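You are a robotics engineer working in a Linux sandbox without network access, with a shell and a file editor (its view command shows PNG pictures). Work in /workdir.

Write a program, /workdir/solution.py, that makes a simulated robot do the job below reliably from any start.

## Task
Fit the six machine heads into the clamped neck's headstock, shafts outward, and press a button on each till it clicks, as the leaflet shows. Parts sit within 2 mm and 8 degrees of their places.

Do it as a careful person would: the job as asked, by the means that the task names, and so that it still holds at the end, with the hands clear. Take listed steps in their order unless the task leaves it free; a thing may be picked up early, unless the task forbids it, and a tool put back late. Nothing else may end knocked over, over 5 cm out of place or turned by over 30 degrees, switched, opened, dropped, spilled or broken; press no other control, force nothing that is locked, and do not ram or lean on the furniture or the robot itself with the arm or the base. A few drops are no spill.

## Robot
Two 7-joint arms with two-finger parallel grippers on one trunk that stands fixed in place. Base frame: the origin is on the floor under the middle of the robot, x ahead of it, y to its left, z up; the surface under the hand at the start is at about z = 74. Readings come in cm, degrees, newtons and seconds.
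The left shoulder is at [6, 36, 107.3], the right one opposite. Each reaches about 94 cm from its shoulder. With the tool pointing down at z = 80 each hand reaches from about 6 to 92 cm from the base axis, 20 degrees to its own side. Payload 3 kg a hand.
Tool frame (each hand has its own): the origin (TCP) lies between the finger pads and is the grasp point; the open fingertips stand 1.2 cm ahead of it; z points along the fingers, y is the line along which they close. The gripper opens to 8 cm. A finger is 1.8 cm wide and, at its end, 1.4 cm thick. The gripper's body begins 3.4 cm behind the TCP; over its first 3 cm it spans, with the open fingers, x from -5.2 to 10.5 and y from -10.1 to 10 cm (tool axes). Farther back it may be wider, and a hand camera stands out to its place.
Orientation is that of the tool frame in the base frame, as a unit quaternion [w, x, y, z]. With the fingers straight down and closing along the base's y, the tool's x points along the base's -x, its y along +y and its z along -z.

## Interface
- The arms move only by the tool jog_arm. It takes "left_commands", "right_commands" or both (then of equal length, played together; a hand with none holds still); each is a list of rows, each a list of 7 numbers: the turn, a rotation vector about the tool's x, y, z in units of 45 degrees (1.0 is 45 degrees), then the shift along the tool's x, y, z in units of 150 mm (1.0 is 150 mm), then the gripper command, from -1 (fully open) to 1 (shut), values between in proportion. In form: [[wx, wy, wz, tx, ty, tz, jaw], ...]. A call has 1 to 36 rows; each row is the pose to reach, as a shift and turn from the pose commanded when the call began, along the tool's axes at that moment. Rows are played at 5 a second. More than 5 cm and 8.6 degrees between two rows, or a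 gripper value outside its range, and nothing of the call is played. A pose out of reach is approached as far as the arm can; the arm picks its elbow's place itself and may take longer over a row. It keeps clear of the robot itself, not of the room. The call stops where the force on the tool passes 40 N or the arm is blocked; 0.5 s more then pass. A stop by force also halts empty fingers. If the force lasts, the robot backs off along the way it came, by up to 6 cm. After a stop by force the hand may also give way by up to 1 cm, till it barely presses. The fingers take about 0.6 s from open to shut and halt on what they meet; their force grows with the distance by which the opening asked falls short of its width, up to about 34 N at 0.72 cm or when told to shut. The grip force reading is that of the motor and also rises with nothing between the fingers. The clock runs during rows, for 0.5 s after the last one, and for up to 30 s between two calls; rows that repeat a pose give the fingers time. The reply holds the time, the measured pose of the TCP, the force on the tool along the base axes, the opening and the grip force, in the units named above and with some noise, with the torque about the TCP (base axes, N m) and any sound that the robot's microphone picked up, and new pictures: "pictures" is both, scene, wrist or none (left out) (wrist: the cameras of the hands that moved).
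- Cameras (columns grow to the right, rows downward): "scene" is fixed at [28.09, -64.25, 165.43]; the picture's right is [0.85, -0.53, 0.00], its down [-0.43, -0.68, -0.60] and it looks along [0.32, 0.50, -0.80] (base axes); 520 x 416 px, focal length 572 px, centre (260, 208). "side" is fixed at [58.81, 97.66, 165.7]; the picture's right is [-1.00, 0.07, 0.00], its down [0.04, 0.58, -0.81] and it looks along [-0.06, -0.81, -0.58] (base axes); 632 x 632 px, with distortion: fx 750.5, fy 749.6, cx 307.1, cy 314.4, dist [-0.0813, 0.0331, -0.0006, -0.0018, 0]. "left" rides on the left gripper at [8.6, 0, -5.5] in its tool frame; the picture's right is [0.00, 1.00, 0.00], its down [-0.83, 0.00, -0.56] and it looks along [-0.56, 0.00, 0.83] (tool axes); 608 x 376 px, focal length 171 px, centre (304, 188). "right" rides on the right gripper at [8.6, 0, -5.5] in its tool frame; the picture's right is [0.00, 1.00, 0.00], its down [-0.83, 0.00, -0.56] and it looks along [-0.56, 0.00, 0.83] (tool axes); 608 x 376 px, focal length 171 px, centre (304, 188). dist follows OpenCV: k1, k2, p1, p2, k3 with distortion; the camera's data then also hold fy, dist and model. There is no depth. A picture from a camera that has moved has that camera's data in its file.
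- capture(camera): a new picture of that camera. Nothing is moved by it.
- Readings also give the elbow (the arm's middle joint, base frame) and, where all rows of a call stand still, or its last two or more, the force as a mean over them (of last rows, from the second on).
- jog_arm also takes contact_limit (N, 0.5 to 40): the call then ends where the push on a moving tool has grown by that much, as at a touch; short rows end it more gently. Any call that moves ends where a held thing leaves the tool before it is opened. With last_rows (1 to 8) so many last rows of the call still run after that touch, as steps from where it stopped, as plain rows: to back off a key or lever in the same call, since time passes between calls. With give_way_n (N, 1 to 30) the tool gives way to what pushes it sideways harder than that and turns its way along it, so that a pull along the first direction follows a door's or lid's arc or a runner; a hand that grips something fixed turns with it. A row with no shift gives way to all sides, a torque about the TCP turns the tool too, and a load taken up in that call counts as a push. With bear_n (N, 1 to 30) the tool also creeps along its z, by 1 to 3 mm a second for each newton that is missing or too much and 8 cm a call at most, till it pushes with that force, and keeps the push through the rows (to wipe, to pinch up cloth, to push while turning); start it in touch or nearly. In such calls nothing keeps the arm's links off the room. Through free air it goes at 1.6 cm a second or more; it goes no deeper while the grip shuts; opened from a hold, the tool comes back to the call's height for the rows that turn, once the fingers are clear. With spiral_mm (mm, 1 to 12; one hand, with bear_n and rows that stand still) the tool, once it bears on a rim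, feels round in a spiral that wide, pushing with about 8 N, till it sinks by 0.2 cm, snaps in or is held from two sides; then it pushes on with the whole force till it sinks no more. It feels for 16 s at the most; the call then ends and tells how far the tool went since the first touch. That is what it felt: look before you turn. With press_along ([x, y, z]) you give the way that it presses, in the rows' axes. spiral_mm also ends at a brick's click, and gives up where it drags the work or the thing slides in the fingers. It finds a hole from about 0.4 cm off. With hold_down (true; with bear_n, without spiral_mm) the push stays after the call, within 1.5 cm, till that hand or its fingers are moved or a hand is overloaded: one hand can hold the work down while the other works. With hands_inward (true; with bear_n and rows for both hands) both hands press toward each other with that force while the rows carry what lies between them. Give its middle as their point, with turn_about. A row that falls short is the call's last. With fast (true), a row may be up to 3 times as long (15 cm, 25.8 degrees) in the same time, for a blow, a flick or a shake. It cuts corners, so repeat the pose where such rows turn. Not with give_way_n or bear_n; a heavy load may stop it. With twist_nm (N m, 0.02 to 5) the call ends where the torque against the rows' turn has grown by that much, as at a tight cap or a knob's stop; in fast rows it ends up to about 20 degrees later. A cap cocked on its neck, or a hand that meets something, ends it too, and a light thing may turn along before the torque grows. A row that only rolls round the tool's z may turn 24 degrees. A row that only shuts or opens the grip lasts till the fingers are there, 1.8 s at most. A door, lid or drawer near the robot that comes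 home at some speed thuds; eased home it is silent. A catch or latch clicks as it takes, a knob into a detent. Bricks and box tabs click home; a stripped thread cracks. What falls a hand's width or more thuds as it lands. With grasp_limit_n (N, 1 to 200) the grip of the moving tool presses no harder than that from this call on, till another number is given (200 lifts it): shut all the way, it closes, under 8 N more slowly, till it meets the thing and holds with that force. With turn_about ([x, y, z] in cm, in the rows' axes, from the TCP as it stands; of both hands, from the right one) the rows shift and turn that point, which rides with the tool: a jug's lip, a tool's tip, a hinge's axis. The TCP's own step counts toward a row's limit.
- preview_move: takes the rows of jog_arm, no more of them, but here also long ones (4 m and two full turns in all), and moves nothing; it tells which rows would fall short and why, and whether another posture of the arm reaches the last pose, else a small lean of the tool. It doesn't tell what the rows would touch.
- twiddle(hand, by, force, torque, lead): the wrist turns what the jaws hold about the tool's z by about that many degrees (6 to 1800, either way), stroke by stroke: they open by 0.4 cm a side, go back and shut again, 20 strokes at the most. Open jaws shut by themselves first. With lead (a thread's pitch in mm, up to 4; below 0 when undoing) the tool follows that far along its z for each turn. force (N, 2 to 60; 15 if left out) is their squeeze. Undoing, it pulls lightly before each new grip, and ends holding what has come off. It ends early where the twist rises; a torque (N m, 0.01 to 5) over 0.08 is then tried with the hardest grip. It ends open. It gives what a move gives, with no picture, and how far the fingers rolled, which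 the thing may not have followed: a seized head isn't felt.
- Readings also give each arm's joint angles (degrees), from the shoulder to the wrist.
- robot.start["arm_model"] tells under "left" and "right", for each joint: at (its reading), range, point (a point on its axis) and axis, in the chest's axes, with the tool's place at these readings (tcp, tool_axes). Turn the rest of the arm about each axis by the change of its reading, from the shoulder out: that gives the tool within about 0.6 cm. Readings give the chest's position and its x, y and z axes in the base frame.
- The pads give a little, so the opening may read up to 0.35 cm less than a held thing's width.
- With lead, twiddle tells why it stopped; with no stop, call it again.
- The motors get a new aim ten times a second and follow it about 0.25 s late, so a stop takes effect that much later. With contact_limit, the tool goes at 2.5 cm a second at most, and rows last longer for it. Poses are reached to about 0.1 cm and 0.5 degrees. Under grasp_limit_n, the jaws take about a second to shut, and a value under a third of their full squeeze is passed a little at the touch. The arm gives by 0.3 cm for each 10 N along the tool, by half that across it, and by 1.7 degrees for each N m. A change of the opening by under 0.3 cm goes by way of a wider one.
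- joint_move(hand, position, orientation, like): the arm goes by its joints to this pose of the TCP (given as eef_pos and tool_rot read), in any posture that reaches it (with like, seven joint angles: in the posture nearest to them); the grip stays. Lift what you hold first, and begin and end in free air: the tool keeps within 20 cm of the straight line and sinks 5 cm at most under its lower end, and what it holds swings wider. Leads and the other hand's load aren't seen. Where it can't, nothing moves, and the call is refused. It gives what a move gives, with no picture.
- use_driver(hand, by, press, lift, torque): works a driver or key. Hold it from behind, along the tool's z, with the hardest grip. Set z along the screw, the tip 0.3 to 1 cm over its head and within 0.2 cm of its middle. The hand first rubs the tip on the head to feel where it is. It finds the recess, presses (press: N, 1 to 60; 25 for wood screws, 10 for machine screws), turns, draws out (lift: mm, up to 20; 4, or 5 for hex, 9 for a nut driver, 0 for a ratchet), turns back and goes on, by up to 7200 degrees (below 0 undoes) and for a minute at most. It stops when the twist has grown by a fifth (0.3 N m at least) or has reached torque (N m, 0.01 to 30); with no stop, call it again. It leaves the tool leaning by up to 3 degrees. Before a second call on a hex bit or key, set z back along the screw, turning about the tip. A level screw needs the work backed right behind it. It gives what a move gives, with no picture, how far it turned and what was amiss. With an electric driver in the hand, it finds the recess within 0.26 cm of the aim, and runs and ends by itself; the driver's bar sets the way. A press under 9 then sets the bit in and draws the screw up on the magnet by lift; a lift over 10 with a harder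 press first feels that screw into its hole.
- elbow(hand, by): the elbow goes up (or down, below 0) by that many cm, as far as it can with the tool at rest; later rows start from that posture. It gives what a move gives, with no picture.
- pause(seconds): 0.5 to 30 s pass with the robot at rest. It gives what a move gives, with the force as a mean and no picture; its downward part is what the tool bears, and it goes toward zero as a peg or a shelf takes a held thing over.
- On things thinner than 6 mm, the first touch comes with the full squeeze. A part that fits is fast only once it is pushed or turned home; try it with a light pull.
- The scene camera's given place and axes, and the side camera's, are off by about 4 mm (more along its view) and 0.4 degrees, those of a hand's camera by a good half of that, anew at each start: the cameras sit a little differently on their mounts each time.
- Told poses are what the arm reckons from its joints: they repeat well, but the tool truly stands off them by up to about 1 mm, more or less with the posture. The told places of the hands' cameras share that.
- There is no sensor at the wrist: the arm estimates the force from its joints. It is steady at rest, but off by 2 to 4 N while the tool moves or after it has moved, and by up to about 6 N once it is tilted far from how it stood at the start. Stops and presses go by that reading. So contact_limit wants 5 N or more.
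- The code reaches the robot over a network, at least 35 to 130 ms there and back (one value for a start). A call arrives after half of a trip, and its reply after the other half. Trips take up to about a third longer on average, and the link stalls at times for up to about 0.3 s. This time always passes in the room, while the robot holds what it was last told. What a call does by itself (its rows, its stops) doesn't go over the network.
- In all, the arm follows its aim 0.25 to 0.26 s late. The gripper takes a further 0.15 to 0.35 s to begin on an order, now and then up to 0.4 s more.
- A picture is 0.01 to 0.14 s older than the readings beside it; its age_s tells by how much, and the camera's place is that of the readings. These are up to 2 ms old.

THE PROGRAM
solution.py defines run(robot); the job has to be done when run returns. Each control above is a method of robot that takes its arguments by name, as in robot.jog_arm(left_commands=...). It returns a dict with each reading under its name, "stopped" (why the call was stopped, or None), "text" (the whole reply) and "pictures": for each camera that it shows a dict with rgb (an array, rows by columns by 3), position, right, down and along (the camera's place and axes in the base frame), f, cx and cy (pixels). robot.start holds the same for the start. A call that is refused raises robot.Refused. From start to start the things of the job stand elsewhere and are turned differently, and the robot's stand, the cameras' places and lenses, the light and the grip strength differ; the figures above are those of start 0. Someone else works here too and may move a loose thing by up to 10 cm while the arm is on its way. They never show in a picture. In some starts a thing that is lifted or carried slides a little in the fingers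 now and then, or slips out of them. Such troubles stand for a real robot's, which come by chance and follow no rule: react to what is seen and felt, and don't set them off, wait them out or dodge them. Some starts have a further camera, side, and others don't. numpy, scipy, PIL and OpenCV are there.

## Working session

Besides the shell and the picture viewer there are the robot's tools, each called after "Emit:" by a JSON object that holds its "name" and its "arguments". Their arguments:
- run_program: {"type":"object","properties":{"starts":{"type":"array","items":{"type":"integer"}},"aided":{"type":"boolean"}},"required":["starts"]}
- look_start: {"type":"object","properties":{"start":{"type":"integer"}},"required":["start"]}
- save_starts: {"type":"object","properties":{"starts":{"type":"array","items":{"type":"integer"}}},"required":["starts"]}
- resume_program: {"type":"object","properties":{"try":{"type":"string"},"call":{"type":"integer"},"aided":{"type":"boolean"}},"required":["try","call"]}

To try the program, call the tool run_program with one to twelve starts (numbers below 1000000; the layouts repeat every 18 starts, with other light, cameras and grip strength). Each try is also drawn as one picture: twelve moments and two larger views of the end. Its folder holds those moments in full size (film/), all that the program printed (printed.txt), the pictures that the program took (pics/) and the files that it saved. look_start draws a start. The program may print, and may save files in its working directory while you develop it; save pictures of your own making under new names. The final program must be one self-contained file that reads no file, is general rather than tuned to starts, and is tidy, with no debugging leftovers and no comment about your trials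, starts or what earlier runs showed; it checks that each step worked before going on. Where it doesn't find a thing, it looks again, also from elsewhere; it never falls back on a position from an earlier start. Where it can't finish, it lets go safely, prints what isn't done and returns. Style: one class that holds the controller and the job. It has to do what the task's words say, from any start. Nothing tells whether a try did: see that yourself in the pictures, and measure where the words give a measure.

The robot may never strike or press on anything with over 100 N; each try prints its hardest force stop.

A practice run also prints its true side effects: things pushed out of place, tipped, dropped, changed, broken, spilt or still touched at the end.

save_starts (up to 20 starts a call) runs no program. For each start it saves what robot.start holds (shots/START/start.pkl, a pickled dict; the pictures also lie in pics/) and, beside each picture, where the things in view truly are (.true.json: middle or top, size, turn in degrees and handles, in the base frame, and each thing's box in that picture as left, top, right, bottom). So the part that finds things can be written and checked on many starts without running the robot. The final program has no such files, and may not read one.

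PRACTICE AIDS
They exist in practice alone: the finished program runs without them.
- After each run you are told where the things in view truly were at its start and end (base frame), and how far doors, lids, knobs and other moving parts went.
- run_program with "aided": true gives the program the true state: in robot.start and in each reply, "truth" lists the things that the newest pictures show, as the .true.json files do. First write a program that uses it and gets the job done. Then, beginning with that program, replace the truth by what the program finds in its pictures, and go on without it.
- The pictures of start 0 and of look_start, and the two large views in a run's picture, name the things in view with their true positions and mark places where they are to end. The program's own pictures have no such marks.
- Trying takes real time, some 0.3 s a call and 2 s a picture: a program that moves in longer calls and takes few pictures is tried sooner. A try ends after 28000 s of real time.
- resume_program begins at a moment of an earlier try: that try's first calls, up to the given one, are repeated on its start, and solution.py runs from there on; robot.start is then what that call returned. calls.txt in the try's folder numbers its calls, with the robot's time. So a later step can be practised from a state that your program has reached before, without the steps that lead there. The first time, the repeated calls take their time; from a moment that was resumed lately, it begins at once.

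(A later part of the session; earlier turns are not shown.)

```bash
cd /workdir && cat src/job.py | sed -n 1,400p
```

```text
"""Fits six machine heads into a headstock and presses a button on each.

The left arm does the work, guided by its hand camera. Lengths are in cm and
angles in degrees. A "frame" is a rotation matrix with z up; its x runs along
a head's shaft, from a button's collar to its back, or, for the hand, away from
the camera.
"""
import re
from itertools import permutations, product
from types import SimpleNamespace

import cv2
import numpy as np
from numpy.linalg import norm
from scipy.optimize import least_squares
from scipy.spatial import ConvexHull
from scipy.spatial.transform import Rotation
from scipy.stats import qmc

X, Y, Z = np.eye(3)
DOWN = np.diag([-1.0, 1.0, -1.0])  # tool axes of an upright frame
SAMPLES = np.vstack([np.zeros(6), 2 * qmc.Halton(6, scramble=False).random(2500) - 1])


def upright(yaw, pitch=0.0, roll=0.0):
    return Rotation.from_euler("ZYX", [yaw, pitch, roll], degrees=True).as_matrix()


def angles(frame):
    """Yaw, pitch and roll, with the yaw in the range that the left wrist can turn through."""
    yaw, pitch, roll = Rotation.from_matrix(frame).as_euler("ZYX", degrees=True)
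    return np.array([(yaw + 250) % 360 - 250, pitch, roll])


def solid(points):
    points = np.array(points, float)
    return SimpleNamespace(points=points, planes=np.unique(ConvexHull(points).equations.round(5), axis=0))


def rod(axis, stations, height=0.0):
    """A round solid; stations are pairs of a place along the axis and a radius."""
    turn = np.linspace(0, 2 * np.pi, 24, endpoint=False)
    ring = np.outer(np.cos(turn), np.roll(axis, 1)) + np.outer(np.sin(turn), np.roll(axis, 2))
    return solid(np.vstack([height * Z + at * axis + radius * ring for at, radius in stations]))


def slab(corners, low, high):
    return solid([(x, side * y, z) for x, y in corners for side in (1, -1) for z in (low, high)])


# Heights are counted from the headstock's top face.
TABLE, DRILLED_BLOCK, GROOVED_BLOCK, CRUISE = -6.2, -3.0, -4.4, 8.0
HOLES = np.array([(side * 2.3, row * 4.0, 0.0) for side in (1, -1) for row in (-1, 0, 1)])

# A head's origin is where its post leaves the housing.
SHAFT_HEIGHT, SHAFT_STOP, SHAFT_END, POST_LENGTH = 0.7, 2.33, 3.33, 2.6
HEAD_TOP = [rod(Z, [(1.08, 0.97), (1.27, 0.65), (1.35, 0.2)]),
            slab([(-1.55, 0.355), (-0.6, 0.355)], 0.0, 0.29),
            rod(X, [(-1.12, 0.445), (-0.6, 0.445)], SHAFT_HEIGHT),
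            rod(X, [(0.6, 0.445), (1.86, 0.445)], SHAFT_HEIGHT),
            rod(X, [(1.5, 0.33), (SHAFT_STOP, 0.33)], SHAFT_HEIGHT),
            rod(X, [(2.0, 0.19), (SHAFT_END, 0.19)], SHAFT_HEIGHT)]
HEAD = HEAD_TOP + [rod(Z, [(0.0, 0.95), (1.05, 0.95)]),
                   rod(Z, [(0.0, 0.48), (-1.03, 0.48), (-1.28, 0.3)]),
                   rod(Z, [(-1.0, 0.3), (-POST_LENGTH, 0.3)])]

# A button's origin is the mouth of its bore; in an upright frame it stands on its edge.
BUTTON_LENGTH, BUTTON_MIDDLE, BUTTON_RADIUS = 2.2, 1.38, 1.07
BUTTON = [solid([(x, y, side * z) for y in (-0.4, 0.4) for side in (1, -1) for x, z in
                 [(0.58, 0.4), (0.81, BUTTON_RADIUS), (1.87, BUTTON_RADIUS), (2.1, 0.97), (BUTTON_LENGTH, 0.82)]]),
          rod(X, [(0.0, 0.4), (0.7, 0.4)]),
          rod(X, [(-0.03, 0.2), (-0.02, 0.2)])]

# The hand, in its upright frame: one finger from its pad outward, and the underside of the body.
FINGER_TIP, FINGER_SIDE, FINGER_THICK = 1.25, 0.9, 1.4
FINGER = [solid([(x, y, z) for z, *ys in part for y in ys for x in (-FINGER_SIDE, FINGER_SIDE)])
          for part in ([(-FINGER_TIP, 0, 1.45), (0.9, 0, 1.9)], [(0, 0.9, 1.7), (3.4, 1.3, 4.6)])]
UNDERSIDE = np.array([(x, y, 3.4) for x in (-3.2, 0, 3.2) for y in np.linspace(-10, 10, 11)]
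                     + [(x, y, 3.4) for x in (-10.5, -8, -5.5, 5.2) for y in (-2.5, 2.5)])

HEADS = SimpleNamespace(name="head", solids=HEAD_TOP, base=DRILLED_BLOCK, floor=DRILLED_BLOCK, glint=1.0,
                        middle=0.4, rows=6.8, across=True, yaw=0.0, opening=3.4, widths=(1.4, 2.2), sure=0.5)
BUTTONS = SimpleNamespace(name="button", solids=BUTTON, base=GROOVED_BLOCK + 0.5, floor=GROOVED_BLOCK, glint=0.5,
                          middle=1.2, rows=5.2, across=False, yaw=-90.0, opening=2.2, widths=(0.5, 1.0), sure=0.55)


class Setback(Exception):
    """A step did not work; it can be tried again."""


class MachineHeadJob:
    def __init__(self, robot):
        self.robot = robot
        self.take(robot.start)
        self.shoulder = np.array(robot.start["chest position"]) + (6.0, 36.0, 0.0)
        self.opening = 8.0
        self.mount = np.zeros(6)
        self.centre, self.neck = None, None
        self.held = None
        self.clicked = False
        self.stock = {"head": [], "button": []}
        self.emptied = []
        self.seats = []

    # ------------------------------------------------------------------ moving

    def take(self, reply):
        self.reply = reply
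        self.place, self.frame = self.pose_of("left")
        return reply

    def pose_of(self, hand):
        w, x, y, z = self.reply[hand + "_tool_rot"]
        return np.array(self.reply[hand + "_eef_pos"], float), Rotation.from_quat([x, y, z, w]).as_matrix() @ DOWN

    def jog(self, rows, hand="left", **limits):
        jaw = 1 - self.opening / 4 if hand == "left" else -1.0
        self.take(self.robot.jog_arm(**{hand + "_commands": [[*map(float, row), jaw] for row in rows]}, **limits))
        for sound in re.findall(r"\b(snap|pop)\b", self.reply["text"]):
            self.clicked = sound == "snap"
        if self.held and self.reply["left_opening"] < 0.3 or "left the tool" in (self.reply["stopped"] or ""):
            self.held = None
            raise Setback("the part slipped out of the fingers")
        if self.reply["stopped"] and "contact_limit" not in limits:
            raise Setback(f"the arm was stopped: {self.reply['stopped']}")

    def move(self, *stops, hand="left", **limits):
        """Passes through stops of (place, frame, cm per row); returns how far it ends from the last."""
        place, frame = self.pose_of(hand)
        turn, track = angles(frame), []
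        for goal, goal_frame, step in stops:
            aim = angles(goal_frame)
            count = int(max(norm(goal - place) / step, norm(aim - turn) / 7.5)) + 1
            track += [(place + (goal - place) * k, upright(*(turn + (aim - turn) * k)))
                      for k in np.arange(1, count + 1) / count]
            place, turn = goal, aim
        track.append(track[-1])
        while track:
            here, frame = self.pose_of(hand)
            tool, rows = frame @ DOWN, []
            while track and len(rows) < 36:
                rotation = Rotation.from_matrix(tool.T @ track[0][1] @ DOWN).as_rotvec(degrees=True)
                if norm(rotation) > 160:
                    break
                rows.append([*rotation / 45, *tool.T @ (track.pop(0)[0] - here) / 15])
            self.jog(rows, hand, **limits)
            if self.reply["stopped"] or track and norm(self.pose_of(hand)[0] - here - tool @ rows[-1][3:] * 15) > 0.8:
                break
        return norm(place - self.pose_of(hand)[0])

    def settle(self, place, frame, within=0.04):
        for _ in range(3):
            if self.move((place, frame, 1.0)) < within:
                break

    def shift(self, by, step=1.0, **limits):
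        self.move((self.place + by, self.frame, step), **limits)

    def set_fingers(self, opening):
        """Opens to that width; 0 shuts with the full grip."""
        self.opening = opening
        if opening:
            self.held = None
        self.jog([np.zeros(6)] * 2)
        return self.reply["left_opening"]

    def travel(self, place, frame):
        """Goes over everything at cruising height, and turns only on the robot's side of the neck,
        where the hand is clear of the leaflet."""
        stops = []
        if norm((place - self.place)[:2]) > 6 or abs(angles(frame) - angles(self.frame))[0] > 20:
            cruise = self.centre[2] + CRUISE
            ends = [np.r_[p[:2], max(p[2], cruise)] for p in (self.place, place)]
            lane = [p - self.neck[:, 0] * max((p - self.centre) @ self.neck[:, 0] + 2, 0) for p in ends]
            stops = [(ends[0], self.frame, 3.0), (lane[0], self.frame, 4.0), (lane[1], frame, 4.0), (ends[1], frame, 4.0)]
        if self.move(*stops, (place, frame, 2.5)) > 0.5 and self.move((place, frame, 2.5)) > 1.0:
            raise Setback("a pose is out of reach")

    def margin(self, place, frame):
        """Zero if the arm reaches this pose with ease and the hand's body is clear; below zero if not."""
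        wrist = place + 20.7 * frame[:, 2] - self.shoulder
        radial = wrist - frame[:, 2] * (wrist @ frame[:, 2])
        slack = 71.9 - norm(wrist - 8.8 * radial / norm(radial))
        x, y, z = ((place + UNDERSIDE @ frame.T - self.centre) @ self.neck).T
        deck = np.where((abs(x) < 4.5) & (y < 8.5), 0.0, DRILLED_BLOCK + 0.3)
        deck = np.where((abs(x) < 7.3) & (abs(y) < 5.7), np.where(abs(x) < 3.8, 1.35, 1.15), deck)
        return min(slack - 1.5, 3 * ((z - deck).min() - 0.3), 0.0)

    def lean(self, pose, pitches, rolls=(0,), then=lambda pitch: 0.0):
        """Of the poses pose(pitch, roll), the least leaning one that the hand can take, and its margin."""
        options = []
        for pitch in pitches:
            later = then(pitch)
            for roll in rolls:
                place, frame = pose(pitch, roll)
                margin = self.margin(place, frame) + later
                options.append((30 * margin - abs(pitch) - 1.5 * abs(roll), place, frame, margin))
        return max(options, key=lambda option: option[0])[1:]

    @staticmethod
    def finger_drop(frame, opening):
        """How far the lowest corner of the fingertips lies under the TCP."""
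        return abs(frame[2]) @ (FINGER_SIDE, opening / 2 + FINGER_THICK, FINGER_TIP)

    # ------------------------------------------------------------------ seeing

    def look(self):
        picture = self.robot.capture(camera="left")["pictures"]["left"]
        axes = Rotation.from_matrix(np.stack([picture[k] for k in ("right", "down", "along")], 1)).as_matrix()
        view = SimpleNamespace(rgb=picture["rgb"].astype(np.float32), f=picture["f"],
                               centre=np.array([picture["cx"], picture["cy"]]) - 0.5,
                               told=(np.array(picture["position"], float), axes),
                               place=self.place, frame=self.frame, opening=self.reply["left_opening"])
        # Edge maps hold the doubled angle of the colour gradient, so either side may be the brighter.
        soft = cv2.GaussianBlur(16 * np.sqrt(view.rgb), (0, 0), 0.6)
        gx, gy = (cv2.Sobel(soft, -1, *order, scale=1 / 8) for order in ((1, 0), (0, 1)))
        xx, yy, xy = (gx * gx).mean(2), (gy * gy).mean(2), (gx * gy).mean(2)
        energy = (xx + yy + 16)[..., None]
        view.edges = np.dstack([xx - yy, 2 * xy]) / energy
        view.sharp = view.edges * (energy / 100) ** 0.25
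        view.wide = cv2.GaussianBlur(view.sharp, (0, 0), 1.2)
        return self.mounted(view, self.mount)

    @staticmethod
    def mounted(view, mount):
        """Corrects the camera's told pose by the shift and turn of its mount."""
        eye, axes = view.told
        view.eye, view.axes = eye + axes @ mount[:3], axes @ Rotation.from_rotvec(mount[3:]).as_matrix()
        return view

    @staticmethod
    def project(view, points):
        local = (points - view.eye) @ view.axes
        return view.centre + view.f * local[..., :2] / np.maximum(local[..., 2:], 0.1)

    @staticmethod
    def sample(image, pixels, order=cv2.INTER_LINEAR):
        pixels = pixels.astype(np.float32)
        return cv2.remap(image, pixels[..., 0], pixels[..., 1], order)

    @staticmethod
    def hidden(body, points, eye, margin):
        """Which points lie in the convex body or behind it."""
        outside = points @ body.planes[:, :3].T + body.planes[:, 3] - margin
        rate = (eye - points) @ body.planes[:, :3].T
        crossing = -outside / np.where(abs(rate) < 1e-9, 1e-9, rate)
        return np.where(rate < 0, crossing, 0).max(1).clip(0) < np.where(rate >= 0, crossing, 1).min(1)

    def in_sight(self, view, points):
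        """Which points lie in the picture, hidden neither by the fingers nor by the hand's body."""
        pixels = self.project(view, points)
        seen = (pixels > 1).all(1) & (pixels < (view.rgb.shape[1] - 2, 0.855 * view.rgb.shape[0])).all(1)
        for side, part in product((1, -1), FINGER):
            ends = [(p - view.place) @ view.frame * (1, side, 1) - view.opening / 2 * Y for p in (points, view.eye)]
            seen &= ~self.hidden(part, *ends, 0.05)
        return seen

    def outline(self, view, solids, origin, frame, floor):
        """The visible outline: points in the part's frame, and the doubled angles of their normals."""
        points, normals = [], []
        for body in solids:
            pixels = self.project(view, origin + body.points @ frame.T).astype(np.float32)
            hull = cv2.convexHull(pixels, returnPoints=False)[:, 0]
            corners, sides = body.points[hull], pixels[np.roll(hull, -1)] - pixels[hull]
            run = np.r_[0, np.cumsum(norm(sides, axis=1))]
            at = np.arange(0.75, run[-1], 1.5)
            k = np.searchsorted(run, at) - 1
            rim = corners[k] + ((at - run[k]) / np.diff(run)[k])[:, None] * (np.roll(corners, -1, 0) - corners)[k]
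            seen = np.ones(len(rim), bool)
            for other in solids:
                if other is not body:
                    seen &= ~self.hidden(other, rim, (view.eye - origin) @ frame, 0.01)
            doubled = 2 * np.arctan2(sides[k, 0], -sides[k, 1])
            points.append(rim[seen])
            normals.append(np.stack([np.cos(doubled), np.sin(doubled)], 1)[seen])
        points, normals = np.vstack(points), np.vstack(normals)
        world = origin + points @ frame.T
        seen = (world[:, 2] > floor) & self.in_sight(view, world)
        return points[seen], normals[seen]

    def fit(self, views, solids, origin, frame, spread, pivot=(0, 0, 0), floor=0.0, pull=0.0, tries=1500, stages=6):
        """The pose near the given one whose outline best follows the edges in the pictures.

        spread bounds the shift along and the turn about the part's axes through pivot; pull weighs against each.
        """
        def poses(changes):
            frames = frame @ Rotation.from_rotvec(changes[:, 3:], degrees=True).as_matrix()
            return origin + (changes[:, :3] + pivot) @ frame.T - frames @ np.array(pivot, float), frames

        def scores(edges, changes):
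            origins, frames = poses(changes)
            total = np.zeros(len(changes))
            for view in views:
                points, normals = self.outline(view, solids, origins[0], frames[0], floor)
                if len(points) >= 8:
                    pixels = self.project(view, origins[:, None] + points @ frames.transpose(0, 2, 1))
                    total += (self.sample(getattr(view, edges), pixels) * normals).sum(2).mean(1)
            return total / len(views)

        spread, best = np.array(spread, float), np.zeros(6)
        for stage, width in enumerate([1, 0.35, 0.18, 0.09, 0.045, 0.02][:stages]):
            changes = np.clip(best + width * spread * SAMPLES[:200 if stage else tries], -spread, spread)
            merit = scores("wide" if stage < 2 else "sharp", changes)
            merit = merit - (pull * (changes / np.maximum(spread, 1e-9)) ** 2).sum(1)
            best = changes[merit.argmax()]
        origins, frames = poses(best[None])
        return SimpleNamespace(origin=origins[0], frame=frames[0], change=best, merit=merit.max(),
                               score=scores("edges", best[None])[0])

    def fit_turned(self, views, solids, origin, frame, yaws, spread, pivot=(0, 0, 0), **options):
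        """The best of fits begun at several turns about the part's z."""
        frames = [frame @ upright(yaw) for yaw in yaws]
        return max((self.fit(views, solids, origin + (frame - f) @ np.array(pivot, float), f, spread, pivot, **options)
                    for f in frames), key=lambda found: found.merit)

    @staticmethod
    def nearest_in_line(view, seen, expected):
        """A picture gives no depth: the point on the line of sight that is nearest to the expected one."""
        ray = (seen - view.eye) / norm(seen - view.eye)
        return seen + ray * ((expected - seen) @ ray)

    # ------------------------------------------------------------------ the headstock

    def hole_pattern(self, view, height, half=30.0, cell=0.125):
        """Six dark spots on red wood: their score, middle and yaw."""
        steps = np.arange(-half, half, cell)
        grid = np.stack(np.broadcast_arrays(view.place[0] + steps[:, None], view.place[1] + steps, height), -1)
        top = self.sample(view.rgb, self.project(view, grid), cv2.INTER_CUBIC)
        radius = np.hypot(*np.mgrid[-8:9, -8:9]) * cell
        inner, ring = (cv2.filter2D(top, -1, (mask / mask.sum()).astype(np.float32))
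                       for mask in (radius < 0.35, (radius > 0.7) & (radius < 0.95)))
        red = np.clip((ring[..., 0] / (ring[..., 1] + 1) - 1.1) / 0.15, 0, 1)
        dark = np.sqrt(cv2.dilate(np.clip(1 - inner[..., 0] / (ring[..., 0] + 1), 0, 0.5) * red, np.ones((3, 3))))
        found = []
        for yaw in np.arange(-90.0, 90.0, 2.0):
            shifts = np.round(HOLES @ upright(yaw).T / cell).astype(int)
            total = cv2.GaussianBlur(sum(np.roll(dark, -s[:2], (0, 1)) for s in shifts) / 6, (0, 0), 0.8)
            found.append((total.max(), grid[np.unravel_index(total.argmax(), total.shape)], yaw))
        return max(found, key=lambda f: f[0])

    def hole_rim(self, view, hole, reach):
        """Pixels of a hole's rim, their outward normals, and the directions in which they lie from its middle."""
        if reach is None:
            u, v = self.project(view, hole).astype(int)
            window = cv2.GaussianBlur(view.rgb[..., 0], (0, 0), 3)[v - 9:v + 10, u - 9:u + 10]
            row, column = np.unravel_index(window.argmin(), window.shape)
            return np.array([[u - 9.0 + column, v - 9.0 + row]] * 2), np.eye(2), np.zeros((2, 3))
        turn = np.linspace(0, 2 * np.pi, 40, endpoint=False)
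        spokes = np.stack([np.cos(turn), np.sin(turn), 0 * turn], 1)
        pixels = self.project(view, hole + 0.5 * spokes)
        normals = (np.roll(pixels, -1, 0) - np.roll(pixels, 1, 0)) @ [[0, -1], [1, 0]]
        normals *= (np.sign(((pixels - pixels.mean(0)) * normals).sum(1)) / norm(normals, axis=1))[:, None]
        steps = np.arange(-reach, reach + 0.01, 0.25)
        profile = self.sample(view.rgb[..., 0], pixels[:, None] + normals[:, None] * steps[:, None], cv2.INTER_CUBIC)
        rise = profile[:, 2:] - profile[:, :-2]
        k = np.clip(rise.argmax(1), 1, rise.shape[1] - 2)
        before, peak, after = (rise[np.arange(len(k)), k + shift] for shift in (-1, 0, 1))
        offset = steps[k + 1] + 0.25 * np.clip(0.5 * (before - after) / np.minimum(before - 2 * peak + after, -1e-6), -1, 1)
        clear = peak > 5
        return (pixels + normals * offset[:, None])[clear], normals[clear], spokes[clear]

    def adjust(self, views, centre, yaw):
        """Solves for the headstock's pose and the camera's mount together; also gives the misfit in pixels."""
        def holes(x):
            return x[:3] + HOLES @ upright(x[3]).T

        def misfit(x, rims):
            places = holes(x)
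            for view in views:
                self.mounted(view, x[4:10])
            return np.concatenate([((self.project(view, places[k] + x[10] * spokes) - pixels) * normals).sum(1)
                                   for view, k, pixels, normals, spokes in rims]
                                  + [0.3 * x[4:7], 20 * x[7:10], 0.1 * (x[10:] - 0.5)])

        x = np.r_[centre, yaw, np.zeros(6), 0.5]
        for reach in (None, 4, 3, 2, 2):
            rims = []
            for view in views:
                self.mounted(view, x[4:10])
                clear = [self.in_sight(view, hole + 1.2 * np.array([X, -X, Y, -Y])).all() for hole in holes(x)]
                rims += [(view, k, *self.hole_rim(view, hole, reach)) for k, hole in enumerate(holes(x)) if clear[k]]
            result = least_squares(misfit, x, loss="soft_l1", f_scale=0.3, x_scale="jac", args=(rims,))
            x = result.x
        return x, np.median(abs(result.fun)) if len(result.fun) > 300 else np.inf

    def find_headstock(self):
        for x, y in ((60, 8), (52, -4), (62, -10), (60, 22), (42, 8)):
            self.move((np.array([x, y, 107.0]), upright(0), 4.0))
            score, centre, yaw = self.hole_pattern(self.look(), 74.0 - TABLE)
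            if score < 0.3:
                continue
            self.centre, self.neck, views = centre, upright(yaw), []
            for offset, turn, pitch in (((2, 0, 9), 0, 0), ((0, 0, 5), 0, 15), ((2, 0, 5), 0, -20),
                                        ((0, -3, 6), -90, 0), ((-4, 0, 5), -180, 0)):
                place, frame = centre + self.neck @ offset, upright(yaw + turn, pitch)
                while self.margin(place, frame) < 0 and norm(place - centre) < 15:
                    place = place + (self.shoulder - place) / 80
                self.move((place, frame, 3.5))
                views.append(self.look())
            solution, misfit = self.adjust(views, centre, yaw)
```

```bash
cd /workdir && cat src/job.py | sed -n 400,800p
```

```text
            solution, misfit = self.adjust(views, centre, yaw)
            if misfit < 0.5:
                self.centre, self.neck, self.mount = solution[:3], upright(solution[3]), solution[4:10]
                self.seats = [SimpleNamespace(name=f"{'far' if hole[0] > 0 else 'near'} hole {k % 3 + 1}",
                                              origin=self.centre + self.neck @ hole,
                                              frame=self.neck @ upright(0 if hole[0] > 0 else 180),
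                                              head=False, threaded=False, button=False) for k, hole in enumerate(HOLES)]
                return
            self.shift((107.0 - self.place[2]) * Z, 4.0)
        raise Setback("the headstock was not found")

    # ------------------------------------------------------------------ the loose parts

    def pale_spots(self, view, height):
        """Where small pale things lie, if they are at that height."""
        pale = cv2.GaussianBlur(view.rgb[..., [0, 2]].min(2), (0, 0), 1.0)
        size = int(3.5 * view.f / (view.eye[2] - height)) | 1
        ground = cv2.morphologyEx(pale, cv2.MORPH_OPEN, np.ones((size, size), np.uint8))
        around = cv2.medianBlur(pale.astype(np.uint8), size + 8)
        mask = (pale > 1.45 * around + 10) & (pale > ground + 25)
        mask = cv2.morphologyEx(mask.astype(np.uint8), cv2.MORPH_CLOSE, np.ones((size // 4 | 1,) * 2, np.uint8))
        _, _, stats, middles = cv2.connectedComponentsWithStats(mask)
        spots = []
        for pixel, area in zip(middles[1:], stats[1:, cv2.CC_STAT_AREA]):
            ray = view.axes @ np.r_[(pixel - view.centre) / view.f, 1]
            depth = (height - view.eye[2]) / ray[2]
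            if 0 < depth < 70 and 0.4 < area * (depth / view.f) ** 2 < 9:
                spots.append(view.eye + depth * ray)
        return [spot for spot in spots if self.in_sight(view, spot[None])[0]]

    @staticmethod
    def rack(kind, spots):
        """The most spots that stand in two rows of three like these parts in their block, and the parts' yaw."""
        best, spots = (0.0, [], kind.yaw), [spot * (1, 1, 0) for spot in spots]
        for first, second in permutations(spots, 2):
            if abs(norm(second - first) - 5.2) > 0.7:
                continue
            along = (second - first) / norm(second - first)
            for back, side in product((0, 1), (1, -1)):
                slots = [first + (k - back) * 5.2 * along + row * side * kind.rows * np.cross(Z, along)
                         for k in range(3) for row in range(2)]
                misses = norm(np.array(spots)[:, None] - slots, axis=2).min(1)
                merit = np.sum(np.where(misses < 1.1, 1 - 0.2 * misses, 0))
                if merit > best[0]:
                    yaw = np.degrees(np.arctan2(along[1], along[0])) + 90 * kind.across
                    best = (merit, [s for s, miss in zip(spots, misses) if miss < 1.1],
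                            kind.yaw + (yaw - kind.yaw + 90) % 180 - 90)
        return best[1:]

    def sightings(self, x, y):
        """Looks down from both sides of a place; where small pale things are, with their heights."""
        level, eyes, spots = self.centre[2] + GROOVED_BLOCK, [], []
        for side in (5, -5):
            self.travel(self.centre + self.neck @ (x, y + side, 21), self.neck)
            view = self.look()
            eyes.append(view.eye)
            spots.append(self.pale_spots(view, level))
        base, found = eyes[1] - eyes[0], []
        for first, second in product(*spots):
            parallax = (first - second) @ base / (base @ base)
            if norm(first - second - parallax * base) < 0.9 and abs(parallax) < 0.2:
                found.append((first + parallax * eyes[0]) / (1 + parallax))
        return [spot for spot in found if norm(spot - self.centre) < 45]

    def survey(self, kind):
        """Looks over the table for the block that holds these parts, and lists them."""
        wanted = sum(not getattr(seat, kind.name) for seat in self.seats)
        height, best = self.centre[2] + kind.base, ([], kind.yaw)
        for x, y in ((-6, 22), (-16, 22), (4, 18), (-6, 34), (-18, 6)):
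            spots = [s for s in self.sightings(x + 6 * (kind is BUTTONS), y) if abs(s[2] - height - kind.glint) < 1.3]
            best = max(best, self.rack(kind, spots), key=lambda rack: len(rack[0]))
            if len(best[0]) >= wanted:
                break
        spots, yaw = best
        frame = upright(yaw)
        return [SimpleNamespace(origin=np.r_[s[:2], height] - kind.middle * frame[:, 0], frame=frame)
                for s in sorted(spots, key=lambda s: norm(s + height * Z - self.shoulder))]

    def grasp_pose(self, kind, part, seat, shallow=0.0):
        """The hand's pose for taking a part, with a lean that also suits the seat, and its margin."""
        yaw = angles(part.frame)[0]

        def pose(pitch, roll):
            frame, up = upright(yaw, pitch, roll), upright(yaw, 0, roll)[:, 2]
            if kind is HEADS:
                place = part.origin + 0.7 * Z + 0.75 * frame[:, 2]
            else:
                foot = part.origin + part.frame @ (BUTTON_MIDDLE, 0, -BUTTON_RADIUS)
                place = foot + (1.52 + shallow) * up + 0.6 * frame[:, 2]
            short = self.centre[2] + kind.floor + 0.2 + self.finger_drop(frame, kind.opening) - place[2]
            return place + max(short, 0) * up, frame

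        def at_seat(pitch):
            place, frame = pose(pitch, 0)
            hold = SimpleNamespace(origin=(part.origin - place) @ frame, frame=upright(0, -pitch))
            if kind is HEADS:
                return self.margin(*self.hand_for(hold, seat.origin, seat.frame))
            return self.threading_pose(hold, seat.origin + seat.frame @ (SHAFT_END + 0.5, 0, SHAFT_HEIGHT), seat.frame)[2]

        rolls = (0,) if kind is HEADS else range(-12, 13, 2)
        return self.lean(pose, range(-18, 22, 3), rolls, at_seat)

    @staticmethod
    def hand_for(hold, origin, frame):
        """The hand's pose that brings the part, held like this, to this pose."""
        hand = frame @ hold.frame.T
        return origin - hand @ hold.origin, hand

    def close_look(self, kind, guess, seat):
        """Measures a listed part's pose from beside and above it."""
        for _ in range(3):
            place, frame, _ = self.grasp_pose(kind, guess, seat)
            aside = np.copysign(7, (self.shoulder - place) @ frame[:, 1]) * upright(angles(frame)[0])[:, 1]
            self.opening = kind.opening
            self.travel(place + aside + 6.5 * Z, frame)
            views = [self.look()]
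            self.move((place + 4.5 * Z, frame, 2.5))
            views.append(self.look())
            options = dict(pivot=kind.middle * X, floor=self.centre[2] + kind.floor)
            for yaws in ((0, 180), range(0, 360, 24)):
                part = self.fit_turned(views, kind.solids, guess.origin, guess.frame, yaws, (1.3, 1.3, 0, 0, 0, 12),
                                       tries=2500, **options)
                if part.score > kind.sure:
                    break
            else:
                break
            if (part.frame.T @ guess.frame)[0, 0] > 0.97:
                return self.fit(views[1:], kind.solids, part.origin, part.frame, (0.2, 0.2, 0, 0, 0, 4), **options)
            guess = part
        raise Setback(f"the {kind.name} is no longer where it was")

    def fetch(self, kind, seat):
        """Picks the next part from its block."""
        stock, self.stock[kind.name] = self.stock[kind.name] or self.survey(kind), []
        if not stock:
            raise Setback(f"no {kind.name} is in sight")
        part = self.close_look(kind, stock[0], seat)
        if kind is BUTTONS and self.grasp_pose(kind, part, seat)[2] < -0.5:
            part = self.draw_nearer(part, seat)
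        self.grasp(kind, part, seat)
        self.stock[kind.name] = stock[1:]
        self.emptied.append(part.origin)
        self.shift((3.2 if kind is HEADS else 1.5) * Z, 0.8)

    def draw_nearer(self, button, seat):
        """Slides a button that is hard to reach along its groove, to where one was taken before."""
        for place in self.emptied:
            ahead, aside, _ = (place - button.origin) @ button.frame
            if 2 < abs(ahead) < 6.5 and abs(aside) < 1:
                self.grasp(BUTTONS, button, seat, shallow=0.8)
                self.shift(ahead * button.frame[:, 0] + 0.1 * Z, 0.3)
                self.set_fingers(BUTTONS.opening)
                self.shift(3 * Z)
                button.origin = button.origin + ahead * button.frame[:, 0]
                return self.close_look(BUTTONS, button, seat)
        return button

    def grasp(self, kind, part, seat, shallow=0.0):
        place, frame, _ = self.grasp_pose(kind, part, seat, shallow)
        self.settle(place + 1.9 * Z, frame, 0.12)
        if self.move((place, frame, 0.4), contact_limit=9) > 0.25:
            raise Setback(f"the fingers met something on the way to the {kind.name}")
        if not kind.widths[0] < self.set_fingers(0) < kind.widths[1]:
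            self.set_fingers(kind.opening)
            raise Setback(f"the fingers missed the {kind.name}")
        self.held = SimpleNamespace(origin=(part.origin - self.place) @ self.frame * (1, 0, 1),
                                    frame=upright(0, -angles(self.frame)[1]))

    # ------------------------------------------------------------------ heads

    def head_in_hand(self):
        """Measures how the head lies in the fingers now: it may have turned, tipped or slid down."""
        origin, frame = self.place + self.frame @ self.held.origin, self.frame @ self.held.frame
        head = self.fit_turned([self.look()], HEAD, origin - 0.3 * frame[:, 2], frame, (-24, -12, 0, 12, 24),
                               (0.25, 0, 0.8, 0, 12, 8), SHAFT_HEIGHT * Z, pull=0.05 * np.r_[X, 0, 0, 0])
        if head.score > 0.25:
            self.held = SimpleNamespace(origin=(head.origin - self.place) @ self.frame, frame=self.frame.T @ head.frame)

    def head_in_seat(self, seat):
        """Looks at a seat from above; the head in it, or None."""
        head = self.fit_turned([self.look()], HEAD_TOP, seat.origin, seat.frame, (-30, -15, 0, 15, 30),
                               (0.6, 0.3, 0, 0, 0, 9), tries=800)
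        return head if head.score > 0.35 else None

    def lower_head(self, seat):
        """Brings the held head down into its hole, lets go and rises; False if the post meets the wood."""
        place, frame = self.hand_for(self.held, seat.origin + 0.1 * Z, seat.frame)
        place[2] = max(place[2], seat.origin[2] + 0.15 + self.finger_drop(frame, 2.6))
        self.move((place, frame, 0.25), contact_limit=8)
        if self.place[2] - place[2] > 1.2:
            return False
        self.set_fingers(2.6)
        self.shift(3.0 * Z)
        return True

    def insert_head(self, seat):
        self.travel(*self.hand_for(self.held, seat.origin + (POST_LENGTH + 1.6) * Z, seat.frame))
        for shift in (0, 0.25, -0.25, 0.5, -0.5):
            self.head_in_hand()
            aim = SimpleNamespace(origin=seat.origin + shift * seat.frame[:, 0], frame=seat.frame)
            self.settle(*self.hand_for(self.held, aim.origin + (POST_LENGTH + 0.4) * Z, aim.frame), 0.08)
            if self.lower_head(aim):
                return
            self.shift(1.5 * Z)
        raise Setback("the post does not enter the hole")

    def fit_head(self, seat):
        if not self.held:
            self.fetch(HEADS, seat)
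        self.insert_head(seat)
        self.true_head(seat)

    def true_head(self, seat):
        """Checks that the head is down and points straight out, and turns it till it does."""
        for _ in range(4):
            head = self.head_in_seat(seat)
            if head is None:
                raise Setback("no head is seen in the hole")
            seat.head = True
            yaw = angles(seat.frame.T @ head.frame)[0]
            if abs(yaw) < 1.5 and norm(head.origin - seat.origin) < 0.25:
                return
            place, frame, _ = self.grasp_pose(HEADS, SimpleNamespace(origin=seat.origin, frame=seat.frame), seat)
            frame = upright(np.clip(yaw, -10, 10)) @ frame
            place[2] = max(place[2], seat.origin[2] + 0.25 + self.finger_drop(frame, 2.6))
            self.settle(place + 1.9 * Z, frame, 0.08)
            self.move((place, frame, 0.4), contact_limit=9)
            self.set_fingers(0)
            self.move((place, upright(-yaw) @ frame, 0.4))
            self.set_fingers(2.6)
            self.shift(3.0 * Z)

    # ------------------------------------------------------------------ buttons

    def threading_pose(self, hold, mouth, frame):
        """The hand's pose with the bore's mouth at this point; the hand may roll about the shaft."""
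        return self.lean(lambda _, roll: self.hand_for(hold, mouth, frame @ upright(0, 0, roll)), (0,), range(-20, 21, 2))

    def thread_button(self, seat):
        """Slides the held button most of the way on to the shaft and lets go."""
        along, self.clicked = seat.frame[:, 0], False
        tip = seat.origin + seat.frame @ (SHAFT_END, 0, SHAFT_HEIGHT)
        place, frame, _ = self.threading_pose(self.held, tip + 0.6 * along, seat.frame)
        self.travel(place + 2.5 * Z, frame)
        for lift in (0, 0.1, -0.1, 0.2, -0.2):
            self.settle(place, frame, 0.15)
            view = self.look()
            head = self.fit([view], HEAD_TOP, seat.origin, seat.frame, (0.3, 0.2, 0, 0, 0, 7))
            if head.score < 0.42:
                raise Setback("the head is not seen in its place")
            aim = self.nearest_in_line(view, head.origin + head.frame @ (SHAFT_END, 0, SHAFT_HEIGHT), tip)
            expected = self.place + self.frame @ self.held.origin
            button = self.fit([view], BUTTON, expected, self.frame @ self.held.frame, (0.5, 0.15, 0, 0, 6, 0))
            mouth = self.nearest_in_line(view, button.origin, expected)
            touch = self.place + aim - mouth + lift * Z
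            self.settle(touch + 0.25 * along, frame, 0.04)
            self.move((touch - 0.82 * along, frame, 0.1), contact_limit=5)
            if (touch - self.place) @ along > 0.5:
                seat.threaded = True
                if self.clicked:
                    self.shift(0.25 * along, 0.1)
                self.set_fingers(2.0)
                self.shift(2.2 * Z)
                return
            self.shift(0.7 * along, 0.3)
        raise Setback("the button does not go on to the shaft")

    def level_button(self, seat):
        """Rolls the loose button flat with the shut fingertips."""
        middle = seat.origin + seat.frame @ (SHAFT_STOP + 0.3 + BUTTON_MIDDLE, 0, SHAFT_HEIGHT)
        yaw = angles(seat.frame)[0]

        def pose(pitch, _):
            frame = upright(yaw, pitch)
            return middle + frame @ (FINGER_SIDE * (pitch < 0), 0, FINGER_TIP), frame

        place, frame, _ = self.lean(lambda pitch, roll: (pose(pitch, roll)[0] + 0.25 * Z, pose(pitch, roll)[1]),
                                    range(0, -22, -3))
        across = -self.neck[:, 1]
        self.opening = 0
        self.settle(place - 2.3 * across + 1.5 * Z, frame, 0.1)
        self.move(*[(place + side * across + height * Z, frame, step) for side, height, step in
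                    ((-2.3, 0.5, 0.4), (-1.4, 0.5, 0.3), (-0.8, 0.35, 0.15), (-0.4, 0.25, 0.15), (0, 0.15, 0.15),
                     (0, -0.05, 0.08), (0, -0.05, 1.0), (0, 0.8, 0.3))])

    def button_on_shaft(self, seat):
        """Looks at a shaft: how far its button is from home and from level, and its yaw. None if there is none."""
        view = self.look()
        head = self.fit([view], HEAD_TOP[:-1], seat.origin, seat.frame, (0.3, 0.2, 0, 0, 0, 8))
        home = head.origin + head.frame @ (SHAFT_STOP, 0, SHAFT_HEIGHT)
        button = max((self.fit([view], BUTTON[:2], home + 0.3 * head.frame[:, 0], head.frame @ upright(0, 0, roll),
                               (0.5, 0.08, 0.08, 16, 4, 4), tries=800) for roll in range(0, 180, 30)),
                     key=lambda found: found.merit)
        if button.score < 0.35:
            return None
        middle = (button.origin + BUTTON_MIDDLE * button.frame[:, 0] - seat.origin) @ seat.frame
        return SimpleNamespace(gap=(button.origin - home) @ head.frame[:, 0], aside=middle[1],
                               roll=angles(button.frame)[2] % 180 - 90)

    def pressing_pose(self, seat):
        """The hand's pose with its shut fingers against the back of a button that is home."""
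        back = seat.origin + seat.frame @ (SHAFT_STOP + BUTTON_LENGTH, 0, SHAFT_HEIGHT + 0.3)
        yaw = angles(seat.frame)[0]

        def pose(pitch, roll):
            frame = upright(yaw, pitch, roll)
            return back + frame @ (FINGER_SIDE, 0, FINGER_TIP - 0.8), frame

        return self.lean(pose, range(0, -22, -3), range(-20, 21, 2))[:2]

    def inspect_button(self, seat):
        """Brings the shut fingers down behind the button, and looks at it from there."""
        place, frame = self.pressing_pose(seat)
        self.opening = 0
        self.travel(place + seat.frame[:, 0] + 2.2 * Z, frame)
        self.move((place + seat.frame[:, 0], frame, 0.6))
        return self.button_on_shaft(seat)

    def push_button(self, seat, depth, sideways=0.0):
        """Presses on the button's back, and may drag it sideways; returns whether it has clicked."""
        along, across, _ = seat.frame.T
        place, frame = self.pressing_pose(seat)
        self.settle(place + 0.7 * along, frame, 0.08)
        self.move((place - depth * along, frame, 0.12), (place - depth * along + sideways * across, frame, 0.06),
                  contact_limit=25)
        self.move((place + 0.9 * along, frame, 0.4), contact_limit=25)
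        return self.clicked

    def press_button(self, seat):
        for _ in range(3):
            self.level_button(seat)
            button = self.inspect_button(seat)
            if button is None:
                seat.threaded = False
                raise Setback("the button is not on the shaft")
            if abs(button.roll) < 10:
                break
            self.shift(2.5 * Z)
        else:
            raise Setback("the button does not lie level")
        seat.button = any(self.push_button(seat, depth) for depth in (0.15, 0.25, 0.35))
        if not seat.button:
            raise Setback("the button did not click")
        self.centre_button(seat)

    def centre_button(self, seat):
        """A head has play in its hole: swings it by its button till it points straight out."""
        for _ in range(4):
            button = self.button_on_shaft(seat)
            if button is None or abs(button.aside) < 0.08:
                break
            self.push_button(seat, 0.12, -1.2 * button.aside)
        self.shift(2.5 * Z)

    def fit_button(self, seat):
        if not seat.threaded:
            if not self.held:
                self.fetch(BUTTONS, seat)
            self.thread_button(seat)
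        self.press_button(seat)

    # ------------------------------------------------------------------ the job

    def attempt(self, step, seat, tries=3):
        for _ in range(tries):
            try:
                return step(seat)
            except Setback as setback:
                print(f"{seat.name}: {setback}")
                self.shift(4.0 * Z)

    def run(self):
        self.move((np.array([24.0, -46.0, 113.0]), upright(0), 4.0), hand="right")
        self.find_headstock()
        for seat in self.seats:
            self.attempt(self.fit_head, seat)
        for seat in self.seats:
            if seat.head:
                self.attempt(self.fit_button, seat)
        self.travel(self.centre + self.neck @ (-15, 15, 25), self.neck)


def run(robot):
    MachineHeadJob(robot).run()
```

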